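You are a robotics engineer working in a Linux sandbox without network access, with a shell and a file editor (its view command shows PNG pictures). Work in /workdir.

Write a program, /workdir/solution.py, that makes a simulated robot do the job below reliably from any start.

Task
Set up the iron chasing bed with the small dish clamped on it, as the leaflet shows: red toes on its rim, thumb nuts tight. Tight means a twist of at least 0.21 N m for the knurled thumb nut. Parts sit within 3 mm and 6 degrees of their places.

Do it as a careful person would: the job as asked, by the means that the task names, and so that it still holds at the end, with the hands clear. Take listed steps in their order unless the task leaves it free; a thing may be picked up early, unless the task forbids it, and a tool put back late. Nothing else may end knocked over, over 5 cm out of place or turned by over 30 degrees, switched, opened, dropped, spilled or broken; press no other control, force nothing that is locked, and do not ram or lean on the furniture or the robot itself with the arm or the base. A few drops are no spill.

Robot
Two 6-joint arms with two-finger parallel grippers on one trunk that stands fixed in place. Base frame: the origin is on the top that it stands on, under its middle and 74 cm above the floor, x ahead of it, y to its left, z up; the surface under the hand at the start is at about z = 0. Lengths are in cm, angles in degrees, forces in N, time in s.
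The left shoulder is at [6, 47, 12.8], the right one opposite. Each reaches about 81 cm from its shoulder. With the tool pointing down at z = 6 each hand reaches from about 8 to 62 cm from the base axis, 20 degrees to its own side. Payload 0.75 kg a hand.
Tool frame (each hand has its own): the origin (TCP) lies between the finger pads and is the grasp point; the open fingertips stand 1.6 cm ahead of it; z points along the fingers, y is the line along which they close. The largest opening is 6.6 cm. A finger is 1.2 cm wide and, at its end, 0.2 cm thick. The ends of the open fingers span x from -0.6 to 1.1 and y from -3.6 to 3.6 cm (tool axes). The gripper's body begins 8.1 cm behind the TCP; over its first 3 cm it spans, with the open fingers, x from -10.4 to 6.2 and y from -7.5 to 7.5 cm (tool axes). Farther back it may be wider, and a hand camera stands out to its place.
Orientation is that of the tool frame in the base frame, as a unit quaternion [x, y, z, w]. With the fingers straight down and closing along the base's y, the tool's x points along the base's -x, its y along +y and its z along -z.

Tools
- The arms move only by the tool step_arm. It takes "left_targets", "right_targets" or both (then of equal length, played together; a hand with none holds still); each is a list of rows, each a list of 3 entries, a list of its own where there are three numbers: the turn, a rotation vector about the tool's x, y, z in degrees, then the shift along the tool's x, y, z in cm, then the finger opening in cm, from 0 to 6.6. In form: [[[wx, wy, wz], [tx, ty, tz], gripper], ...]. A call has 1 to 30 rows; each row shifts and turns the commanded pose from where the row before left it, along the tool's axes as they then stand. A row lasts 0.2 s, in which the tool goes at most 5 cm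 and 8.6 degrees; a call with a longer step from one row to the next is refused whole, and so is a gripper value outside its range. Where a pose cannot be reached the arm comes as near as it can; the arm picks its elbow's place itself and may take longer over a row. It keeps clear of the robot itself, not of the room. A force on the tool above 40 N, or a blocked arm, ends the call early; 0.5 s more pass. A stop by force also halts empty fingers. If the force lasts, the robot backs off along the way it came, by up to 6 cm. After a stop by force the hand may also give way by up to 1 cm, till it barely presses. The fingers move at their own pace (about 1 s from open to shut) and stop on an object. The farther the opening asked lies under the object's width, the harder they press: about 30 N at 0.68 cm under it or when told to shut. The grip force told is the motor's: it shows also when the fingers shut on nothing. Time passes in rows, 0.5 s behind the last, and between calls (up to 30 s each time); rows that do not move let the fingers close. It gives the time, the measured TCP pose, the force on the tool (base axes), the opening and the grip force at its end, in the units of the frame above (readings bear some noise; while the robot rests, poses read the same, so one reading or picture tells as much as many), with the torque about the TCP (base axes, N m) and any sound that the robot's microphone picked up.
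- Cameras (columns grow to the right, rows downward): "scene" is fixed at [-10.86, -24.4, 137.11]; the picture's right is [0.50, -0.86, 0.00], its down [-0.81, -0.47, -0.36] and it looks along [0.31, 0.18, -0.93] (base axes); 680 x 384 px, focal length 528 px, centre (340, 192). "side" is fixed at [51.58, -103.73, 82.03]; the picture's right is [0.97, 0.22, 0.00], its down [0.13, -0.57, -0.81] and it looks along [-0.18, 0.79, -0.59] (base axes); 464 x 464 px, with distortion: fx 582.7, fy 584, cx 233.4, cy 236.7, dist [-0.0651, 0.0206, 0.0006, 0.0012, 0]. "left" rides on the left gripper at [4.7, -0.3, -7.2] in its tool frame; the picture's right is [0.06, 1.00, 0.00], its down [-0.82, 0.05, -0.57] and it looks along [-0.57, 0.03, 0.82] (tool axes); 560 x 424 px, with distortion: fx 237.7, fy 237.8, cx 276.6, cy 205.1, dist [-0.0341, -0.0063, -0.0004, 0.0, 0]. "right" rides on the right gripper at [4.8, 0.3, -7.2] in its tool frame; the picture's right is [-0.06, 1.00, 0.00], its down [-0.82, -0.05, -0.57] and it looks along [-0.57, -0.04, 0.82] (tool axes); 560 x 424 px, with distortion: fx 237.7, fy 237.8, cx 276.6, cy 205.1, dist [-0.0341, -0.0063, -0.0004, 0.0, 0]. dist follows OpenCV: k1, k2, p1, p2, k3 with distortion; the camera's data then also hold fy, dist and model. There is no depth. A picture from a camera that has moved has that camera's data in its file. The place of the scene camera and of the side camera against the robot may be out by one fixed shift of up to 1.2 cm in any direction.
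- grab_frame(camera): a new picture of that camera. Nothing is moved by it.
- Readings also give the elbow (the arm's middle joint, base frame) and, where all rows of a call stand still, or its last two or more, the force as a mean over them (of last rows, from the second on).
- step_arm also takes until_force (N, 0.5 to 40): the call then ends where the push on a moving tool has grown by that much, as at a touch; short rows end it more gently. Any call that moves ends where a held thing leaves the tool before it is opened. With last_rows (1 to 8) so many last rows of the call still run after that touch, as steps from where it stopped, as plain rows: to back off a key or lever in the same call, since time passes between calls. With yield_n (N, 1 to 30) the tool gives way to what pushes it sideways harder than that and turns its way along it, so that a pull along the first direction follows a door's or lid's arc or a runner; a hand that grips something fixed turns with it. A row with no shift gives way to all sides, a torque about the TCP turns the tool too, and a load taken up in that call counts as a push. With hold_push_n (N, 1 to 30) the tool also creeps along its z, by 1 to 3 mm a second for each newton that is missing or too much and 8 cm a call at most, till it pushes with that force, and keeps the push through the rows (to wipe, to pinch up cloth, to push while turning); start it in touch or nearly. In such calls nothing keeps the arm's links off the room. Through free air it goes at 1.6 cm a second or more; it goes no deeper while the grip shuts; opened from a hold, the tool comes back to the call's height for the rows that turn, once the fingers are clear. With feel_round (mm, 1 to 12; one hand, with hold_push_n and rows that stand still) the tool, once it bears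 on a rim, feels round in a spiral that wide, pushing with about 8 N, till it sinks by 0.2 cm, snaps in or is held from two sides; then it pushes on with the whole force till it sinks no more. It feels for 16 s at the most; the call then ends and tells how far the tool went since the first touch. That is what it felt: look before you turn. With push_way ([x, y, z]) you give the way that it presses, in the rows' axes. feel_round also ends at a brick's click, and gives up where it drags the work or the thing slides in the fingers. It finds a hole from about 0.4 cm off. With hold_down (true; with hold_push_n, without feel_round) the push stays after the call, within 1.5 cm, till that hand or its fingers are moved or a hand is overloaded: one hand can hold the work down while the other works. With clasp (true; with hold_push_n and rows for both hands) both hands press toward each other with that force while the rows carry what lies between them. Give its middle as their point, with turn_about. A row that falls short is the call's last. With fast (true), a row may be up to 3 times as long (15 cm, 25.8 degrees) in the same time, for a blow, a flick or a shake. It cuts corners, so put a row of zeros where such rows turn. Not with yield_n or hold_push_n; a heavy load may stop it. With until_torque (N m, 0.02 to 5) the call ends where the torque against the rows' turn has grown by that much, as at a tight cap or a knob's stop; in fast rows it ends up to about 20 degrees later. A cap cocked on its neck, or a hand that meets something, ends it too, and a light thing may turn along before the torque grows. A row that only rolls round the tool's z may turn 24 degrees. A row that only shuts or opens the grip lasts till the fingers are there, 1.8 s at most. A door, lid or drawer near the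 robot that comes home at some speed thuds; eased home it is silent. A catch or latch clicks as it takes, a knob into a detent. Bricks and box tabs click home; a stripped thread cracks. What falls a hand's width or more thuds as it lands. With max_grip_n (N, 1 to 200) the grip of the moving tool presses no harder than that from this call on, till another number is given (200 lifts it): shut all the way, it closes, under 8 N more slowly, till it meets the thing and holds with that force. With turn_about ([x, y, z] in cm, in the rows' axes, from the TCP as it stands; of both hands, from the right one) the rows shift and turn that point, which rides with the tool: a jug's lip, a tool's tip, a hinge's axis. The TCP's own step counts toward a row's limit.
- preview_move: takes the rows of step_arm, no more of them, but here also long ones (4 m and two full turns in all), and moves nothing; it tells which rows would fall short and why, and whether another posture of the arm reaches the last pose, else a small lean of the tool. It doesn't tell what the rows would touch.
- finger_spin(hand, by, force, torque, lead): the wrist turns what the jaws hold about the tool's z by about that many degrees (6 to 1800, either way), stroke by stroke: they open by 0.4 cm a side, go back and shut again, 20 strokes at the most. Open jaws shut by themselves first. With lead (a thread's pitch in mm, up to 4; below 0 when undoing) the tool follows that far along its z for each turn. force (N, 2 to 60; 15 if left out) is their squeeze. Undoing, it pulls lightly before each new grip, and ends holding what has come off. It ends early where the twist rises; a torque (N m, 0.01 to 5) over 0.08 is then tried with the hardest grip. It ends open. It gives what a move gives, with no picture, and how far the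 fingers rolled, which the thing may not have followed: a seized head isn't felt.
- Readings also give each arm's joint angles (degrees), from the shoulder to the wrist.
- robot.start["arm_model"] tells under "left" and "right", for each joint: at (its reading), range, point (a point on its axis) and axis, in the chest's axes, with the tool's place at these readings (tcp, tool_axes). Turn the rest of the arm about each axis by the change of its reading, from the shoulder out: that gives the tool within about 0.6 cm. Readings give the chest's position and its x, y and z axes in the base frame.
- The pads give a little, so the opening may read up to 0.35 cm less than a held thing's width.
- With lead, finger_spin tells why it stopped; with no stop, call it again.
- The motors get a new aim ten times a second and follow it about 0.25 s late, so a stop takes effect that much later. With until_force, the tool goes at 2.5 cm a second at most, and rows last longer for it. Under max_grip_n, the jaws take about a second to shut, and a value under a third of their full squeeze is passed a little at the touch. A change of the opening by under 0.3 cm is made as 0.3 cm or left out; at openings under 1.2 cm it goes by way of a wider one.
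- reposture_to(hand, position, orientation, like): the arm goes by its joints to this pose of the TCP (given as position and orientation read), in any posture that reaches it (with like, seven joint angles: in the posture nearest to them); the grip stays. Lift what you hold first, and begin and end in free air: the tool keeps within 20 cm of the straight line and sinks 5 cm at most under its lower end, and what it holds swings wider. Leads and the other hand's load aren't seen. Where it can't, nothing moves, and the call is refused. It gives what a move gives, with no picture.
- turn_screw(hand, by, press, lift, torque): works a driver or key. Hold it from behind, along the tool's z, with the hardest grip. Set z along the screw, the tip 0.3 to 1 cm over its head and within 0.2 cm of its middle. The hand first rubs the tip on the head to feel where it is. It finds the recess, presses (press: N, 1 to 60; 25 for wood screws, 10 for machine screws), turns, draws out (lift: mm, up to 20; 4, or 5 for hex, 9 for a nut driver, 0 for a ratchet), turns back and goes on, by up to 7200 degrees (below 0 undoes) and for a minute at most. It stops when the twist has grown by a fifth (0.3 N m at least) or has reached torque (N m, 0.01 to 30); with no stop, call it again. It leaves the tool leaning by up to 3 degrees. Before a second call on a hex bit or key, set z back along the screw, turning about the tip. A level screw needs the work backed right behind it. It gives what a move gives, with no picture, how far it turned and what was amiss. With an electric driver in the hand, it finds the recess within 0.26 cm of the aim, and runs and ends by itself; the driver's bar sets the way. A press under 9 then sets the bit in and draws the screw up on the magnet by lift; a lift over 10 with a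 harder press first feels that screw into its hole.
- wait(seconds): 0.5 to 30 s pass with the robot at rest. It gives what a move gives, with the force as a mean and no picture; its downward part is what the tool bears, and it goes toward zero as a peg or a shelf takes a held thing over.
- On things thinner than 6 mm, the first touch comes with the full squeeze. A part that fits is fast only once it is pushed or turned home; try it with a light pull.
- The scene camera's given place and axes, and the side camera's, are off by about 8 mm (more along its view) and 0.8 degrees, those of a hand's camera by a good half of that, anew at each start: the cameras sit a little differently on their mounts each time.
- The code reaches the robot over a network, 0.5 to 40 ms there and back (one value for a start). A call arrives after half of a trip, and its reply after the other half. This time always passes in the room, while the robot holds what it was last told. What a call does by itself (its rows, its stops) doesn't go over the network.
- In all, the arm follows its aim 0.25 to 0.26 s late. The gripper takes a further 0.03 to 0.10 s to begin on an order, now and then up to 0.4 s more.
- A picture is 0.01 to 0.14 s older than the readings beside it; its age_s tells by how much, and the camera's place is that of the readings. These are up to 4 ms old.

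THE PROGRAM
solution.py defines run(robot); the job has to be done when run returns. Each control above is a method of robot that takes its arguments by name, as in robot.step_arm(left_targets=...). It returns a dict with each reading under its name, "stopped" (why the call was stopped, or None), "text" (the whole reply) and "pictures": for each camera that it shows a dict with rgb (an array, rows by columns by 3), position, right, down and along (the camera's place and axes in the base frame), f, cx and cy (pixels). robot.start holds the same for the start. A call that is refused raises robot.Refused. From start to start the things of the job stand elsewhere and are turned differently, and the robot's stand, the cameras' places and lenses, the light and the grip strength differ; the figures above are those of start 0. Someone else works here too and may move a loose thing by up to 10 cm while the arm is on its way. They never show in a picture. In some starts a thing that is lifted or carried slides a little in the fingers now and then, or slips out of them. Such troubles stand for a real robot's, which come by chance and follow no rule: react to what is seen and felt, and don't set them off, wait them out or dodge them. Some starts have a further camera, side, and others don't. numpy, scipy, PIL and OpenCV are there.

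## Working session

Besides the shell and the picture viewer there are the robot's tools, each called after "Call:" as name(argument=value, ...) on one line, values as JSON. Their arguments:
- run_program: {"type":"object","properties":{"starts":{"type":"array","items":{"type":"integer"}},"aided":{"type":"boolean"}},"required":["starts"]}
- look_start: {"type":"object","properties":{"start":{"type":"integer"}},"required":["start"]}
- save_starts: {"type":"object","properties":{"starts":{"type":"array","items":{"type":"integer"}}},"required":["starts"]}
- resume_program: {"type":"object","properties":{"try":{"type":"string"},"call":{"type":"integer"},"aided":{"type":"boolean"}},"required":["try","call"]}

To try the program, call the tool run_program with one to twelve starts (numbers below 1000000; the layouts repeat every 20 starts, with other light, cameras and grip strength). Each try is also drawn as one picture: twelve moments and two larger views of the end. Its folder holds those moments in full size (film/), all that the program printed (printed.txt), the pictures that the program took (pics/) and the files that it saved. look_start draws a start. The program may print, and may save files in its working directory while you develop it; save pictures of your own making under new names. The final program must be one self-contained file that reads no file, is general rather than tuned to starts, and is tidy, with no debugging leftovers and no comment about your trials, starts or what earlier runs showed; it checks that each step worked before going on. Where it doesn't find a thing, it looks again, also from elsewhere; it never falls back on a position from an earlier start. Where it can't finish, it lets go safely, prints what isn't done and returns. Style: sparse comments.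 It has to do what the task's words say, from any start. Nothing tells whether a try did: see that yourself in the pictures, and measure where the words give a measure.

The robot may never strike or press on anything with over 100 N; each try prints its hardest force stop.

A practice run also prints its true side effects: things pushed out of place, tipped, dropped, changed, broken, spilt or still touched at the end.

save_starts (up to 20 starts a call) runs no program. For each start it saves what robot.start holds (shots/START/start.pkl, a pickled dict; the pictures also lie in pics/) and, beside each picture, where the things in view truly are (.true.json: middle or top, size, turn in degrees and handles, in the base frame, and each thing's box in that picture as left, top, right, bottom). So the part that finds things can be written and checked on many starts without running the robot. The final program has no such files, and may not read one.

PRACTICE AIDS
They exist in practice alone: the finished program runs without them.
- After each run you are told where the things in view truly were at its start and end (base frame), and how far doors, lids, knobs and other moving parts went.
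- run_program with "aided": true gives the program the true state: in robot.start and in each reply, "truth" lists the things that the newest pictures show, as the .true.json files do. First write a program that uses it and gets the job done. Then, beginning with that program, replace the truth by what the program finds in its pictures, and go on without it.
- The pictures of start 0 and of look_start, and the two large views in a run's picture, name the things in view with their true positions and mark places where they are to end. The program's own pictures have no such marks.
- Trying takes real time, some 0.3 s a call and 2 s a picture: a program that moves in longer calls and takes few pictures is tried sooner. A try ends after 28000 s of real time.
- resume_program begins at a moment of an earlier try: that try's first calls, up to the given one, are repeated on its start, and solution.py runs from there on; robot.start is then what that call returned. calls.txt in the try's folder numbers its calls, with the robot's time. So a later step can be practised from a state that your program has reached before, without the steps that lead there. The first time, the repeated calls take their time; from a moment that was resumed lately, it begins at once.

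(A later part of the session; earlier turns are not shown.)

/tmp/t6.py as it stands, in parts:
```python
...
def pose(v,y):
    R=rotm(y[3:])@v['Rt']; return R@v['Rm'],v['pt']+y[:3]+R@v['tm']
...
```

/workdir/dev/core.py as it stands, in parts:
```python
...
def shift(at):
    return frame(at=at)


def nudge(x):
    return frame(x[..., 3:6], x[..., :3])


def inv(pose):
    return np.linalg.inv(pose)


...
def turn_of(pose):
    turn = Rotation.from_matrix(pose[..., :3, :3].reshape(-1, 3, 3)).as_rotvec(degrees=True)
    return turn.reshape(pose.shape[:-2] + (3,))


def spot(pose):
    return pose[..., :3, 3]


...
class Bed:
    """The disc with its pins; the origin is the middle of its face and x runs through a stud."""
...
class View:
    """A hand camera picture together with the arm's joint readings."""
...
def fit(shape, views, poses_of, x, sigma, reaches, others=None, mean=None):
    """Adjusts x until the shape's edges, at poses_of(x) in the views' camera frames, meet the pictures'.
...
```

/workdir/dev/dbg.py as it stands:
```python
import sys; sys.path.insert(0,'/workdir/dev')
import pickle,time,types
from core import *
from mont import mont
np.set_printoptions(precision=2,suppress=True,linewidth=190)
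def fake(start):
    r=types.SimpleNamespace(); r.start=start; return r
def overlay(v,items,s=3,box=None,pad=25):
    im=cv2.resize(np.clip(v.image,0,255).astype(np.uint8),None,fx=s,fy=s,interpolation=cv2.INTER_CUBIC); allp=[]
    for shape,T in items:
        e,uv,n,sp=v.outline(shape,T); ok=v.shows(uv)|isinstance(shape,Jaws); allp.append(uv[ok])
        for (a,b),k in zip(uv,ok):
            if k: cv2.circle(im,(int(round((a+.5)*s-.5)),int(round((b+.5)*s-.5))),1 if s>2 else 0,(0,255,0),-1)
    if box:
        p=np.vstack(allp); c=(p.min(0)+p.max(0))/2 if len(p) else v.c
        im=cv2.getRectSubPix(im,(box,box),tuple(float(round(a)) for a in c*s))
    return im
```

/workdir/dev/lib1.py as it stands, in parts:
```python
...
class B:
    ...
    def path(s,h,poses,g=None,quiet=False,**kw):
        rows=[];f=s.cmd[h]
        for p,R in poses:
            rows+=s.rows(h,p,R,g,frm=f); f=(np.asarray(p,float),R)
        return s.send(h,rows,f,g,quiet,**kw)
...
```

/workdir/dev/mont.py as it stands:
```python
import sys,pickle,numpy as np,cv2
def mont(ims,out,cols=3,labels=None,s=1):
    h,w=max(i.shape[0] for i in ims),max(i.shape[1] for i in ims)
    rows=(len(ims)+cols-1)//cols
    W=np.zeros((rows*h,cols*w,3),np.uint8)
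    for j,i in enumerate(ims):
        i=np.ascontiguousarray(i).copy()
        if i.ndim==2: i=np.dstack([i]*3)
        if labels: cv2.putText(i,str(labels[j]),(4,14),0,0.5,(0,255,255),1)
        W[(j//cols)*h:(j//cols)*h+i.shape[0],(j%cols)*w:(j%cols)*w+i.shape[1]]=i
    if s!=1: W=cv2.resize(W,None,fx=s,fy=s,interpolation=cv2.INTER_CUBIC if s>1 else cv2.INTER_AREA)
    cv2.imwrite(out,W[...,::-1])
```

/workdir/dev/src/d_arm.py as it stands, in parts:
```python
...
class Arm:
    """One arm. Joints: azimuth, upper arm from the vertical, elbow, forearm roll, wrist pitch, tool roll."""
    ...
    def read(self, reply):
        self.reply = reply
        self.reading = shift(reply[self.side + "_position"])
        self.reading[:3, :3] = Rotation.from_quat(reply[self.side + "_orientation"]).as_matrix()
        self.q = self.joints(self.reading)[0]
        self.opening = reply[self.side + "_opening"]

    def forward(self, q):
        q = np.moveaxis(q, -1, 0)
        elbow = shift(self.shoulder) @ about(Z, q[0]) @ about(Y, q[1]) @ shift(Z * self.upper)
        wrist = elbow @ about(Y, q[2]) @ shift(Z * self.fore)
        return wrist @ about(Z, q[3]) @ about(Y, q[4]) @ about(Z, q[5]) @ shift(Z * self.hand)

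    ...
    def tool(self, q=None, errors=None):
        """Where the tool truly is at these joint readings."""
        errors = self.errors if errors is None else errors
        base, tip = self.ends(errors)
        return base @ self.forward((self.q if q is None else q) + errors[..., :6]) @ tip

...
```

Call:
run_program(starts=[0,4], aided=true)

```text
start 0: the program ran to its end; ended at 348 s after 173 calls; force stops 0; side effects: none; picture: runs/006_start0/film.png
truly, at the start (base frame, cm): iron chasing bed middle [36.0, 2.5, 4.7], turned -90.0 degrees; round steel stake middle [36.2, -28.8, 1.8], turned -45.0 degrees; wooden backing ring middle [44.5, -18.0, 1.8], turned -90.0 degrees; small scribed dish middle [40.9, 30.8, 2.0], turned -119.0 degrees; clamp pillar middle [18.1, 16.9, 1.8], turned -146.0 degrees; red-toed clamp finger middle [47.6, -29.9, 1.5], turned 161.0 degrees; clamp pillar middle [17.4, -3.4, 0.9], turned 91.0 degrees; red-toed clamp finger middle [43.5, -35.3, 1.5], turned 160.0 degrees; clamp pillar middle [24.3, 31.1, 2.8], turned 25.0 degrees; red-toed clamp finger middle [33.3, -21.3, 1.5], turned 165.0 degrees; knurled thumb nut middle [25.6, -19.1, 1.9], turned 165.0 degrees; knurled thumb nut middle [19.6, -33.5, 0.9], turned 129.0 degrees; knurled thumb nut middle [26.4, -24.4, 1.9], turned 82.0 degrees; beige felt board middle [36.0, 2.5, 0.5], turned -90.0 degrees; leaflet middle [62.8, 4.0, 13.3], turned -91.0 degrees
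truly, at the end (base frame, cm): iron chasing bed middle [36.0, 2.5, 4.7], turned -90.0 degrees; round steel stake middle [36.2, -28.8, 1.8], turned -45.0 degrees; wooden backing ring middle [44.5, -18.0, 1.8], turned -90.0 degrees; small scribed dish middle [40.9, 30.8, 2.0], turned -119.0 degrees; clamp pillar middle [18.1, 16.9, 1.8], turned -146.0 degrees; red-toed clamp finger middle [47.6, -29.9, 1.5], turned 161.0 degrees; clamp pillar middle [17.4, -3.4, 0.9], turned 91.0 degrees; red-toed clamp finger middle [43.5, -35.3, 1.5], turned 160.0 degrees; clamp pillar middle [24.3, 31.1, 2.8], turned 25.0 degrees; red-toed clamp finger middle [33.3, -21.3, 1.5], turned 165.0 degrees; knurled thumb nut middle [25.6, -19.1, 1.9], turned 165.0 degrees; knurled thumb nut middle [19.6, -33.5, 0.9], turned 129.0 degrees; knurled thumb nut middle [26.4, -24.4, 1.9], turned 82.0 degrees
0.28  0.05  0.12]
    [-0.07  0.05 -0.09] [ 0.05 -0.05  0.11 -0.15 -0.11  0.2 ] 
  band [ 0.07 -0.08 -0.18 -0.22  0.07 -0.01  0.19  0.81  0.39  0.27  0.14  0.17] F [-0.4, 1.5, -2.4]
  drift [ 0.1 -0.4  0.8]
  down [-0.37 -1.05 -0.69] [ 0.23 -0.25 -0.29] [-0.27 -0.25  0.21]
left [27.71  2.98 13.27] q[-64.52  34.73  64.53]
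    [-2.19 -0.78 -0.22] [-0.18 -0.02  0.07 -0.24 -0.01  0.24]
    [ 0.91 -0.78  0.98] [ 0.13  0.05 -0.25 -0.18 -0.   -0.24]
    [ 1.11  0.92 -0.52] [0.06 0.05 0.02 0.26 0.08 0.22]
    [ 0.21  0.42 -0.42] [ 0.   -0.04  0.15  0.1  -0.1  -0.17]
    [ 0.21  0.42 -0.42] [ 0.03  0.14 -0.15  0.03  0.27 -0.02] 
  band [ 0.08 -0.44  0.27 -0.2  -0.17  0.16  0.13  0.82  0.48  0.2   0.05  0.2 ] F [5.5, -8.9, 2.1]
  mount [ 4.73 -0.33 -7.15] [-28.14 -26.45  83.59]
  drift [-0.3  0.5  0. ]
  down [-1.29  1.22 -1.12] [ 0.01  0.32 -1.12] [-0.99  0.92 -1.42]
left [34.13  2.99 15.83] q[-55.64  37.18  56.06]
    [-0.58 -0.13  1.14] [ 0.01 -0.05 -0.13 -0.2   0.2   0.24]
    [-0.68 -0.03 -1.06] [ 0.01  0.03  0.16 -0.2  -0.06 -0.06]
    [1.22 0.17 2.04] [ 0.02 -0.16 -0.11  0.29 -0.07  0.01]
    [-0.58  0.57 -0.86] [-0.01  0.06  0.03 -0.01  0.21 -0.04]
    [ 0.22 -1.03  0.44] [-0.06 -0.01 -0.03  0.04 -0.26 -0.1 ] 
  band [ 0.09 -0.41  0.23  0.   -0.21 -0.03  0.1   0.77  0.26  0.17  0.06  0.14] F [0.6, -0.5, -1.5]
  drift [0.  0.2 0.1]
  down [ 0.02 -0.43  0.74] [-0.58  0.77 -1.56] [ 0.72 -0.93  1.64]
left [33.1  13.91 14.32] q[-50.8   25.69  75.54]
    [-0.79 -1.27  2.29] [-0.09 -0.26 -0.07 -0.23 -0.08  0.42]
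    [ 0.21  0.63 -0.31] [ 0.07  0.12 -0.11  0.    0.25 -0.17]
    [-0.29 -0.07 -1.01] [ 0.09  0.02  0.17 -0.26 -0.18  0.01]
    [0.11 0.03 0.19] [ 0.09 -0.03  0.   -0.16 -0.02 -0.01] 
  band [ 0.03 -0.31  0.3   0.07 -0.19 -0.06  0.18  0.66  0.39  0.13  0.07  0.14] F [3.0, -3.4, 0.3]
  mount [ 4.79 -0.34 -7.18] [-28.14 -26.51  83.65]
  drift [-0.3  0.2  0. ]
  down [-0.89  0.33  0.59] [-1.09  0.73 -0.31] [ 0.71  0.33 -0.71]
left [28.21  9.3  15.99] q[-60.18  27.05  71.06]
    [-0.85  0.87 -1.35] [-0.13 -0.01  0.27  0.2   0.01 -0.14]
    [ 0.85 -0.93  1.45] [-0.02  0.07 -0.38  0.12  0.12 -0.01]
    [ 0.85 -0.93  0.65] [-0.07  0.06 -0.21  0.22 -0.09 -0.08]
    [0.15 0.47 0.55] [-0.   -0.03 -0.05  0.1   0.16 -0.22]
    [-0.35  1.27 -1.45] [-0.05 -0.02  0.31  0.2  -0.01 -0.29] 
  band [ 0.08 -0.25 -0.   -0.07 -0.06  0.15  0.16  0.81  0.43  0.16  0.05  0.2 ] F [-0.2, 0.8, -1.9]
  drift [0.1 0.1 0.6]
  down [ 0.15  0.67 -0.65] [0.85 0.17 0.05] [ 0.05 -0.13  0.35]

start 4: the program ran to its end; ended at 356 s after 174 calls; force stops 0; side effects: none; picture: runs/006_start4/film.png
truly, at the start (base frame, cm): iron chasing bed middle [36.0, 7.5, 4.7], turned -88.0 degrees; round steel stake middle [34.8, -9.0, 1.8], turned 82.0 degrees; wooden backing ring middle [45.1, -12.8, 1.8], turned -88.0 degrees; small scribed dish middle [41.7, 37.5, 2.0], turned -72.0 degrees; clamp pillar middle [19.5, 4.3, 1.8], turned 140.0 degrees; red-toed clamp finger middle [35.1, -25.0, 1.5], turned 11.0 degrees; clamp pillar middle [20.1, 41.8, 2.8], turned -63.0 degrees; red-toed clamp finger middle [46.0, -22.3, 1.5], turned -162.0 degrees; clamp pillar middle [21.0, 23.5, 2.8], turned 132.0 degrees; red-toed clamp finger middle [39.2, -29.3, 1.5], turned 17.0 degrees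; knurled thumb nut middle [27.1, -30.7, 1.9], turned -8.0 degrees; knurled thumb nut middle [26.0, -12.3, 1.9], turned -73.0 degrees; knurled thumb nut middle [17.1, -20.7, 0.9], turned -108.0 degrees; beige felt board middle [36.0, 7.5, 0.5], turned -88.0 degrees; leaflet middle [64.7, 3.8, 13.3], turned -90.0 degrees
truly, at the end (base frame, cm): iron chasing bed middle [36.0, 7.5, 4.7], turned -88.0 degrees; round steel stake middle [34.8, -9.0, 1.8], turned 82.0 degrees; wooden backing ring middle [45.1, -12.8, 1.8], turned -88.0 degrees; small scribed dish middle [41.7, 37.5, 2.0], turned -72.0 degrees; clamp pillar middle [19.5, 4.3, 1.8], turned 140.0 degrees; red-toed clamp finger middle [35.1, -25.0, 1.5], turned 11.0 degrees; clamp pillar middle [20.1, 41.8, 2.8], turned -63.0 degrees; red-toed clamp finger middle [46.0, -22.3, 1.5], turned -162.0 degrees; clamp pillar middle [21.0, 23.5, 2.8], turned 132.0 degrees; red-toed clamp finger middle [39.2, -29.3, 1.5], turned 17.0 degrees; knurled thumb nut middle [27.1, -30.7, 1.9], turned -8.0 degrees; knurled thumb nut middle [26.0, -12.3, 1.9], turned -73.0 degrees; knurled thumb nut middle [17.1, -20.7, 0.9], turned -108.0 degrees; beige felt board middle [36.0, 7.5, 0.5], turned -88.0 degrees
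.12 -0.09 -0.13]
    [0.23 0.55 0.11] [ 0.02 -0.03  0.    0.09  0.11  0.09]
    [0.23 0.35 0.11] [ 0.06 -0.01 -0.02 -0.02  0.09  0.07] 
  band [ 0.14 -0.48 -0.08 -0.79  0.06  0.38  0.14  0.74  0.33  0.07  0.13  0.07] F [-3.1, 4.8, -3.1]
  drift [ 0.1 -0.3  0.8]
  down [ 0.73 -1.45 -0.09] [0.33 0.45 0.41] [0.23 0.25 0.61]
left [27.71  2.98 13.27] q[-64.25  34.88  64.3 ]
    [ 0.21 -0.28 -0.32] [ 0.07  0.16 -0.2  -0.16  0.15  0.24]
    [ 0.71  0.12 -1.62] [ 0.04  0.21 -0.03  0.11 -0.01 -0.01]
    [-0.39  0.32 -1.12] [ 0.03  0.02  0.17 -0.15 -0.08 -0.07]
    [-1.29 -0.18  0.08] [-0.15 -0.13  0.19  0.02 -0.13 -0.29]
    [ 0.11 -0.38  1.38] [-0.01 -0.01 -0.25 -0.    0.19 -0.03] 
  band [ 0.11 -0.8   0.33 -0.62 -0.25  0.12  0.15  0.79  0.37  0.07  0.14  0.25] F [0.1, 0.5, 0.0]
  mount [ 4.81 -0.29 -7.18] [-27.9  -26.51  83.71]
  drift [ 0.  -0.1  0.3]
  down [-0.89  0.62  0.28] [ 0.01 -0.18 -0.12] [ 0.01 -0.08  0.78]
left [34.13  2.99 15.83] q[-55.68  37.19  56.19]
    [-1.18 -0.23  0.24] [-0.05 -0.02 -0.02 -0.19  0.16 -0.12]
    [1.42 0.27 0.34] [ 0.06 -0.03  0.    0.23 -0.18  0.19]
    [-1.28 -0.13 -0.46] [-0.18  0.04 -0.    0.16  0.17 -0.14]
    [-1.08 -0.93  1.64] [-0.13 -0.22  0.08 -0.08 -0.18  0.12]
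    [0.12 0.37 0.84] [ 0.05 -0.11  0.03 -0.05  0.02  0.12] 
  band [ 0.19 -0.64  0.22 -0.53 -0.17  0.18  0.11  0.82  0.34  0.1   0.05  0.08] F [-1.6, 1.4, -1.5]
  drift [0.2 0.2 0.3]
  down [-0.58  0.27 -0.26] [ 0.62 -0.03 -0.36] [ 0.52 -0.33  0.44]
left [33.1  13.91 14.32] q[-50.66  25.94  75.43]
    [ 0.11 -1.27  0.99] [ 0.03 -0.   -0.19 -0.27 -0.06  0.12]
    [-0.79  1.23 -1.81] [-0.03 -0.07  0.45  0.11 -0.18 -0.01]
    [ 0.11  0.03 -0.11] [ 0.04 -0.05  0.1  -0.06 -0.15 -0.16] 
  band [ 0.17 -0.61  0.2  -0.37 -0.21  0.17  0.08  0.82  0.5   0.06  0.16  0.07] F [-1.1, 1.1, -2.4]
  mount [ 4.77 -0.21 -7.16] [-28.04 -26.45  83.8 ]
  drift [ 0.3 -0.1  0.7]
  down [-0.49  1.23 -2.61] [ 0.61 -0.27  0.69] [-0.09  0.03  0.79]
left [28.21  9.3  15.99] q[-59.93  27.14  70.87]
    [ 0.15  0.67 -1.15] [ 0.09  0.11  0.06 -0.06  0.09  0.02]
    [ 0.75 -0.23  0.45] [ 0.02 -0.03 -0.04  0.12 -0.12  0.04]
    [ 0.45  0.27 -0.95] [ 0.03  0.24 -0.17  0.09  0.25 -0.06]
    [-0.05  0.07 -1.15] [ 0.03  0.19 -0.06 -0.06  0.13 -0.04]
    [-0.15 -0.53 -0.85] [-0.06 -0.    0.17  0.01 -0.31 -0.13] 
  band [ 0.1  -0.69  0.12 -0.41  0.02  0.33  0.17  0.73  0.51  0.07  0.05  0.15] F [-0.1, -1.3, -1.4]
  drift [0.2 0.2 0.8]
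  down [-0.95  0.87 -0.05] [ 0.45 -0.73  0.65] [-0.75  0.57  0.15]
```

```bash
cd /workdir; cat > /tmp/a.py <<'E'
import sys; sys.path.insert(0,'/workdir/dev')
from dbg import *
np.set_printoptions(precision=3)
C=pickle.load(open('/tmp/cal.pkl','rb'))
for run,s in(('005_start2',2),('005_start4',4)):
    S=pickle.load(open(f'/workdir/shots/{s}/start.pkl','rb')); L=pickle.load(open(f'/workdir/runs/{run}/log.pkl','rb'))
    h='left'; a=Arm(fake(S),h); a.errors,a.mount,bed=C[s,h]; R=[];Q=[]
    for l in L:
        if l[1]!=h or l[0]!='bed': continue
        v=View(a,l[3],6.6); a.read(l[2]); j=np.array(l[2][h+'_joint angles'])
        qj=np.array([-j[0],j[1]+11.22,j[3]-11.22,-j[4],j[5],-j[6]])
        x,sh,am,cov=fit(Bed(),[v],lambda x:(inv(v.pose@nudge(x))@bed)[:,None],np.zeros(6),[.3]*3+[.6]*3,(4,3,2,2))
        R.append((qj,a.q,v.q,v.pose@nudge(x)@inv(a.mount)))
    qj,qp,qc,T=[np.array(z) for z in zip(*R)]
    print('joint space std  pose-joint',(qp-qj).std(0),'cam-joint',(qc-qj).std(0),'cam-pose',(qc-qp).std(0))
    for n,(u,w) in dict(pj=(qp,qj),cj=(qc,qj),cp=(qc,qp)).items():
        A,B=a.forward(u),a.forward(w); print(n,(spot(A)-spot(B)).std(0),turn_of(A@inv(B)).std(0), 'cam pos',(spot(A@a.told_mount)-spot(B@a.told_mount)).std(0))
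    for n,q in dict(joint=qj,pose=qp,cam=qc,pj=(qp+qj)/2,cj=(qc+qj)/2,all=(qj+qp+qc)/3).items():
        def f(e):
            A=a.tool(q,e)@shift([0,0,6]); B=T@shift([0,0,6]); return np.r_[np.c_[(spot(A)-spot(B))*10,turn_of(A@inv(B))*3].ravel(),e/a.SPREAD*.1]
        r=least_squares(f,a.errors).fun[:-16].reshape(-1,6); print(n,r.std(0)/[1,1,1,3,3,3])
E
python3 /tmp/a.py; grep -A3 -E "^right" runs/006_start0/printed.txt | head -40; head -30 runs/006_start0/calls.txt | cut -c1-200
```

```text
joint space std  pose-joint [0.038 0.052 0.074 0.072 0.074 0.074] cam-joint [0.066 0.157 0.273 0.142 0.217 0.143] cam-pose [0.059 0.171 0.281 0.131 0.228 0.155]
pj [0.023 0.022 0.026] [0.074 0.063 0.061] cam pos [0.021 0.02  0.023]
cj [0.046 0.036 0.032] [0.146 0.063 0.053] cam pos [0.043 0.049 0.035]
cp [0.038 0.035 0.018] [0.129 0.079 0.069] cam pos [0.04  0.046 0.024]
joint [0.337 0.386 0.4   0.076 0.094 0.141]
pose [0.211 0.321 0.282 0.084 0.103 0.127]
cam [0.232 0.362 0.299 0.081 0.104 0.139]
pj [0.25  0.332 0.323 0.073 0.095 0.13 ]
cj [0.234 0.353 0.318 0.074 0.097 0.138]
all [0.215 0.33  0.296 0.074 0.097 0.132]
joint space std  pose-joint [0.029 0.049 0.071 0.067 0.076 0.066] cam-joint [0.042 0.127 0.218 0.134 0.14  0.099] cam-pose [0.045 0.134 0.218 0.102 0.138 0.103]
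pj [0.022 0.019 0.03 ] [0.065 0.069 0.065] cam pos [0.02  0.018 0.028]
cj [0.064 0.023 0.034] [0.105 0.1   0.075] cam pos [0.055 0.027 0.033]
cp [0.056 0.024 0.02 ] [0.089 0.067 0.075] cam pos [0.051 0.03  0.021]
joint [0.279 0.345 0.397 0.109 0.096 0.106]
pose [0.313 0.306 0.31  0.121 0.105 0.091]
cam [0.292 0.344 0.347 0.096 0.104 0.115]
pj [0.274 0.307 0.327 0.112 0.097 0.094]
cj [0.244 0.319 0.338 0.098 0.095 0.106]
all [0.256 0.304 0.317 0.103 0.096 0.097]
right [ 33.29 -16.05  13.12] q[44.42 25.78 79.13]
    [-0.47  1.77 -1.83] [ 0.16  0.51 -0.35  0.13  0.21  0.2 ]
    [ 0.13  0.47 -2.43] [ 0.19  0.35 -0.05 -0.33 -0.09  0.27]
    [-0.27  0.27 -0.43] [ 0.01  0.17 -0.14  0.08  0.2   0.07]
--
right [ 39.91 -21.1   15.19] q[38.12 34.68 61.71]
    [ 0.24  0.6  -0.08] [ 0.09  0.21 -0.29 -0.1   0.21 -0.08]
    [-0.16  0.6  -1.48] [ 0.02  0.13  0.09  0.13 -0.16  0.01]
    [-0.16  0.3  -0.78] [ 0.   -0.01  0.16  0.09 -0.2  -0.  ]
--
right [ 37.58 -12.04  15.57] q[45.1  35.89 58.27]
    [ 1.6  -0.19  0.08] [-0.03  0.16 -0.3  -0.29  0.07  0.15]
    [-0.2   0.81  0.08] [ 0.06  0.11 -0.19  0.06  0.1  -0.01]
    [ 0.3  -0.89 -0.02] [ 0.05 -0.07  0.09 -0.35  0.    0.21]
--
right [ 22.22 -24.95  14.62] q[ 54.69  -4.57 110.96]
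    [-0.56 -0.32  2.66] [ 0.1  -0.76  0.2  -0.07 -0.19  0.17]
    [-0.16  0.08 -1.44] [ 0.1   0.22  0.08 -0.09 -0.08  0.07]
    [-0.36 -0.12  0.66] [-0.02 -0.17  0.02  0.09  0.04  0.12]
--
right [ 18.68 -13.86  15.01] q[69.91 14.52 89.89]
    [0.6  0.54 0.18] [ 0.09  0.29 -0.39 -0.28  0.36  0.17]
    [ 0.6  -0.36 -1.42] [-0.03  0.25 -0.02 -0.15  0.09 -0.38]
    [ 0.5   0.74 -0.92] [-0.    0.15 -0.01 -0.06 -0.22 -0.05]
--
right [ 27.21 -26.96  15.94] q[ 44.63   2.57 101.68]
    [-0.78 -0.32  1.27] [-0.2  -0.22 -0.03  0.39  0.23 -0.22]
    [ 0.22  0.18 -0.93] [-0.03  0.05  0.13  0.04 -0.25  0.19]
    [0.32 0.78 0.57] [-0.04  0.05 -0.18  0.15  0.03 -0.01]
--
right [ 34.52 -17.83  13.41] q[45.91 23.11 81.61]
    [-0.73  0.74 -0.55] [ 0.07  0.09 -0.02  0.16  0.02 -0.15]
    [ 0.47 -0.46 -0.15] [-0.01  0.16 -0.2  -0.18  0.28  0.11]
    [ 0.77 -0.06 -0.15] [ 0.01  0.18 -0.22 -0.19  0.17  0.13]
--
right [ 25.45 -19.29  15.67] q[52.62  7.81 96.48]
    [ 1.04 -0.02  1.22] [ 0.08 -0.26  0.04 -0.38 -0.29  0.15]
    [0.54 0.48 0.02] [ 0.05  0.21 -0.26 -0.14  0.17  0.07]
    [0.24 0.48 0.22] [-0.12  0.13 -0.19  0.23  0.14  0.06]
1 2.4 s step_arm
2 5.5 s step_arm
3 6.8 s step_arm
4 8.1 s step_arm
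5 9.4 s step_arm
6 10.8 s step_arm
7 12.1 s step_arm
8 12.1 s grab_frame
9 17.6 s wait
10 18.9 s step_arm
11 20.6 s step_arm
12 22.8 s step_arm
13 24.7 s step_arm
14 28.4 s step_arm
15 29.7 s step_arm
16 31.1 s step_arm
17 32.4 s step_arm
18 33.7 s step_arm
19 35.0 s step_arm
20 40.5 s wait
21 42.4 s step_arm
22 44.1 s step_arm
23 46.2 s step_arm
24 48.1 s step_arm
25 51.8 s step_arm
26 53.2 s step_arm
27 54.5 s step_arm
28 55.8 s step_arm
29 57.1 s step_arm
30 58.4 s step_arm
```

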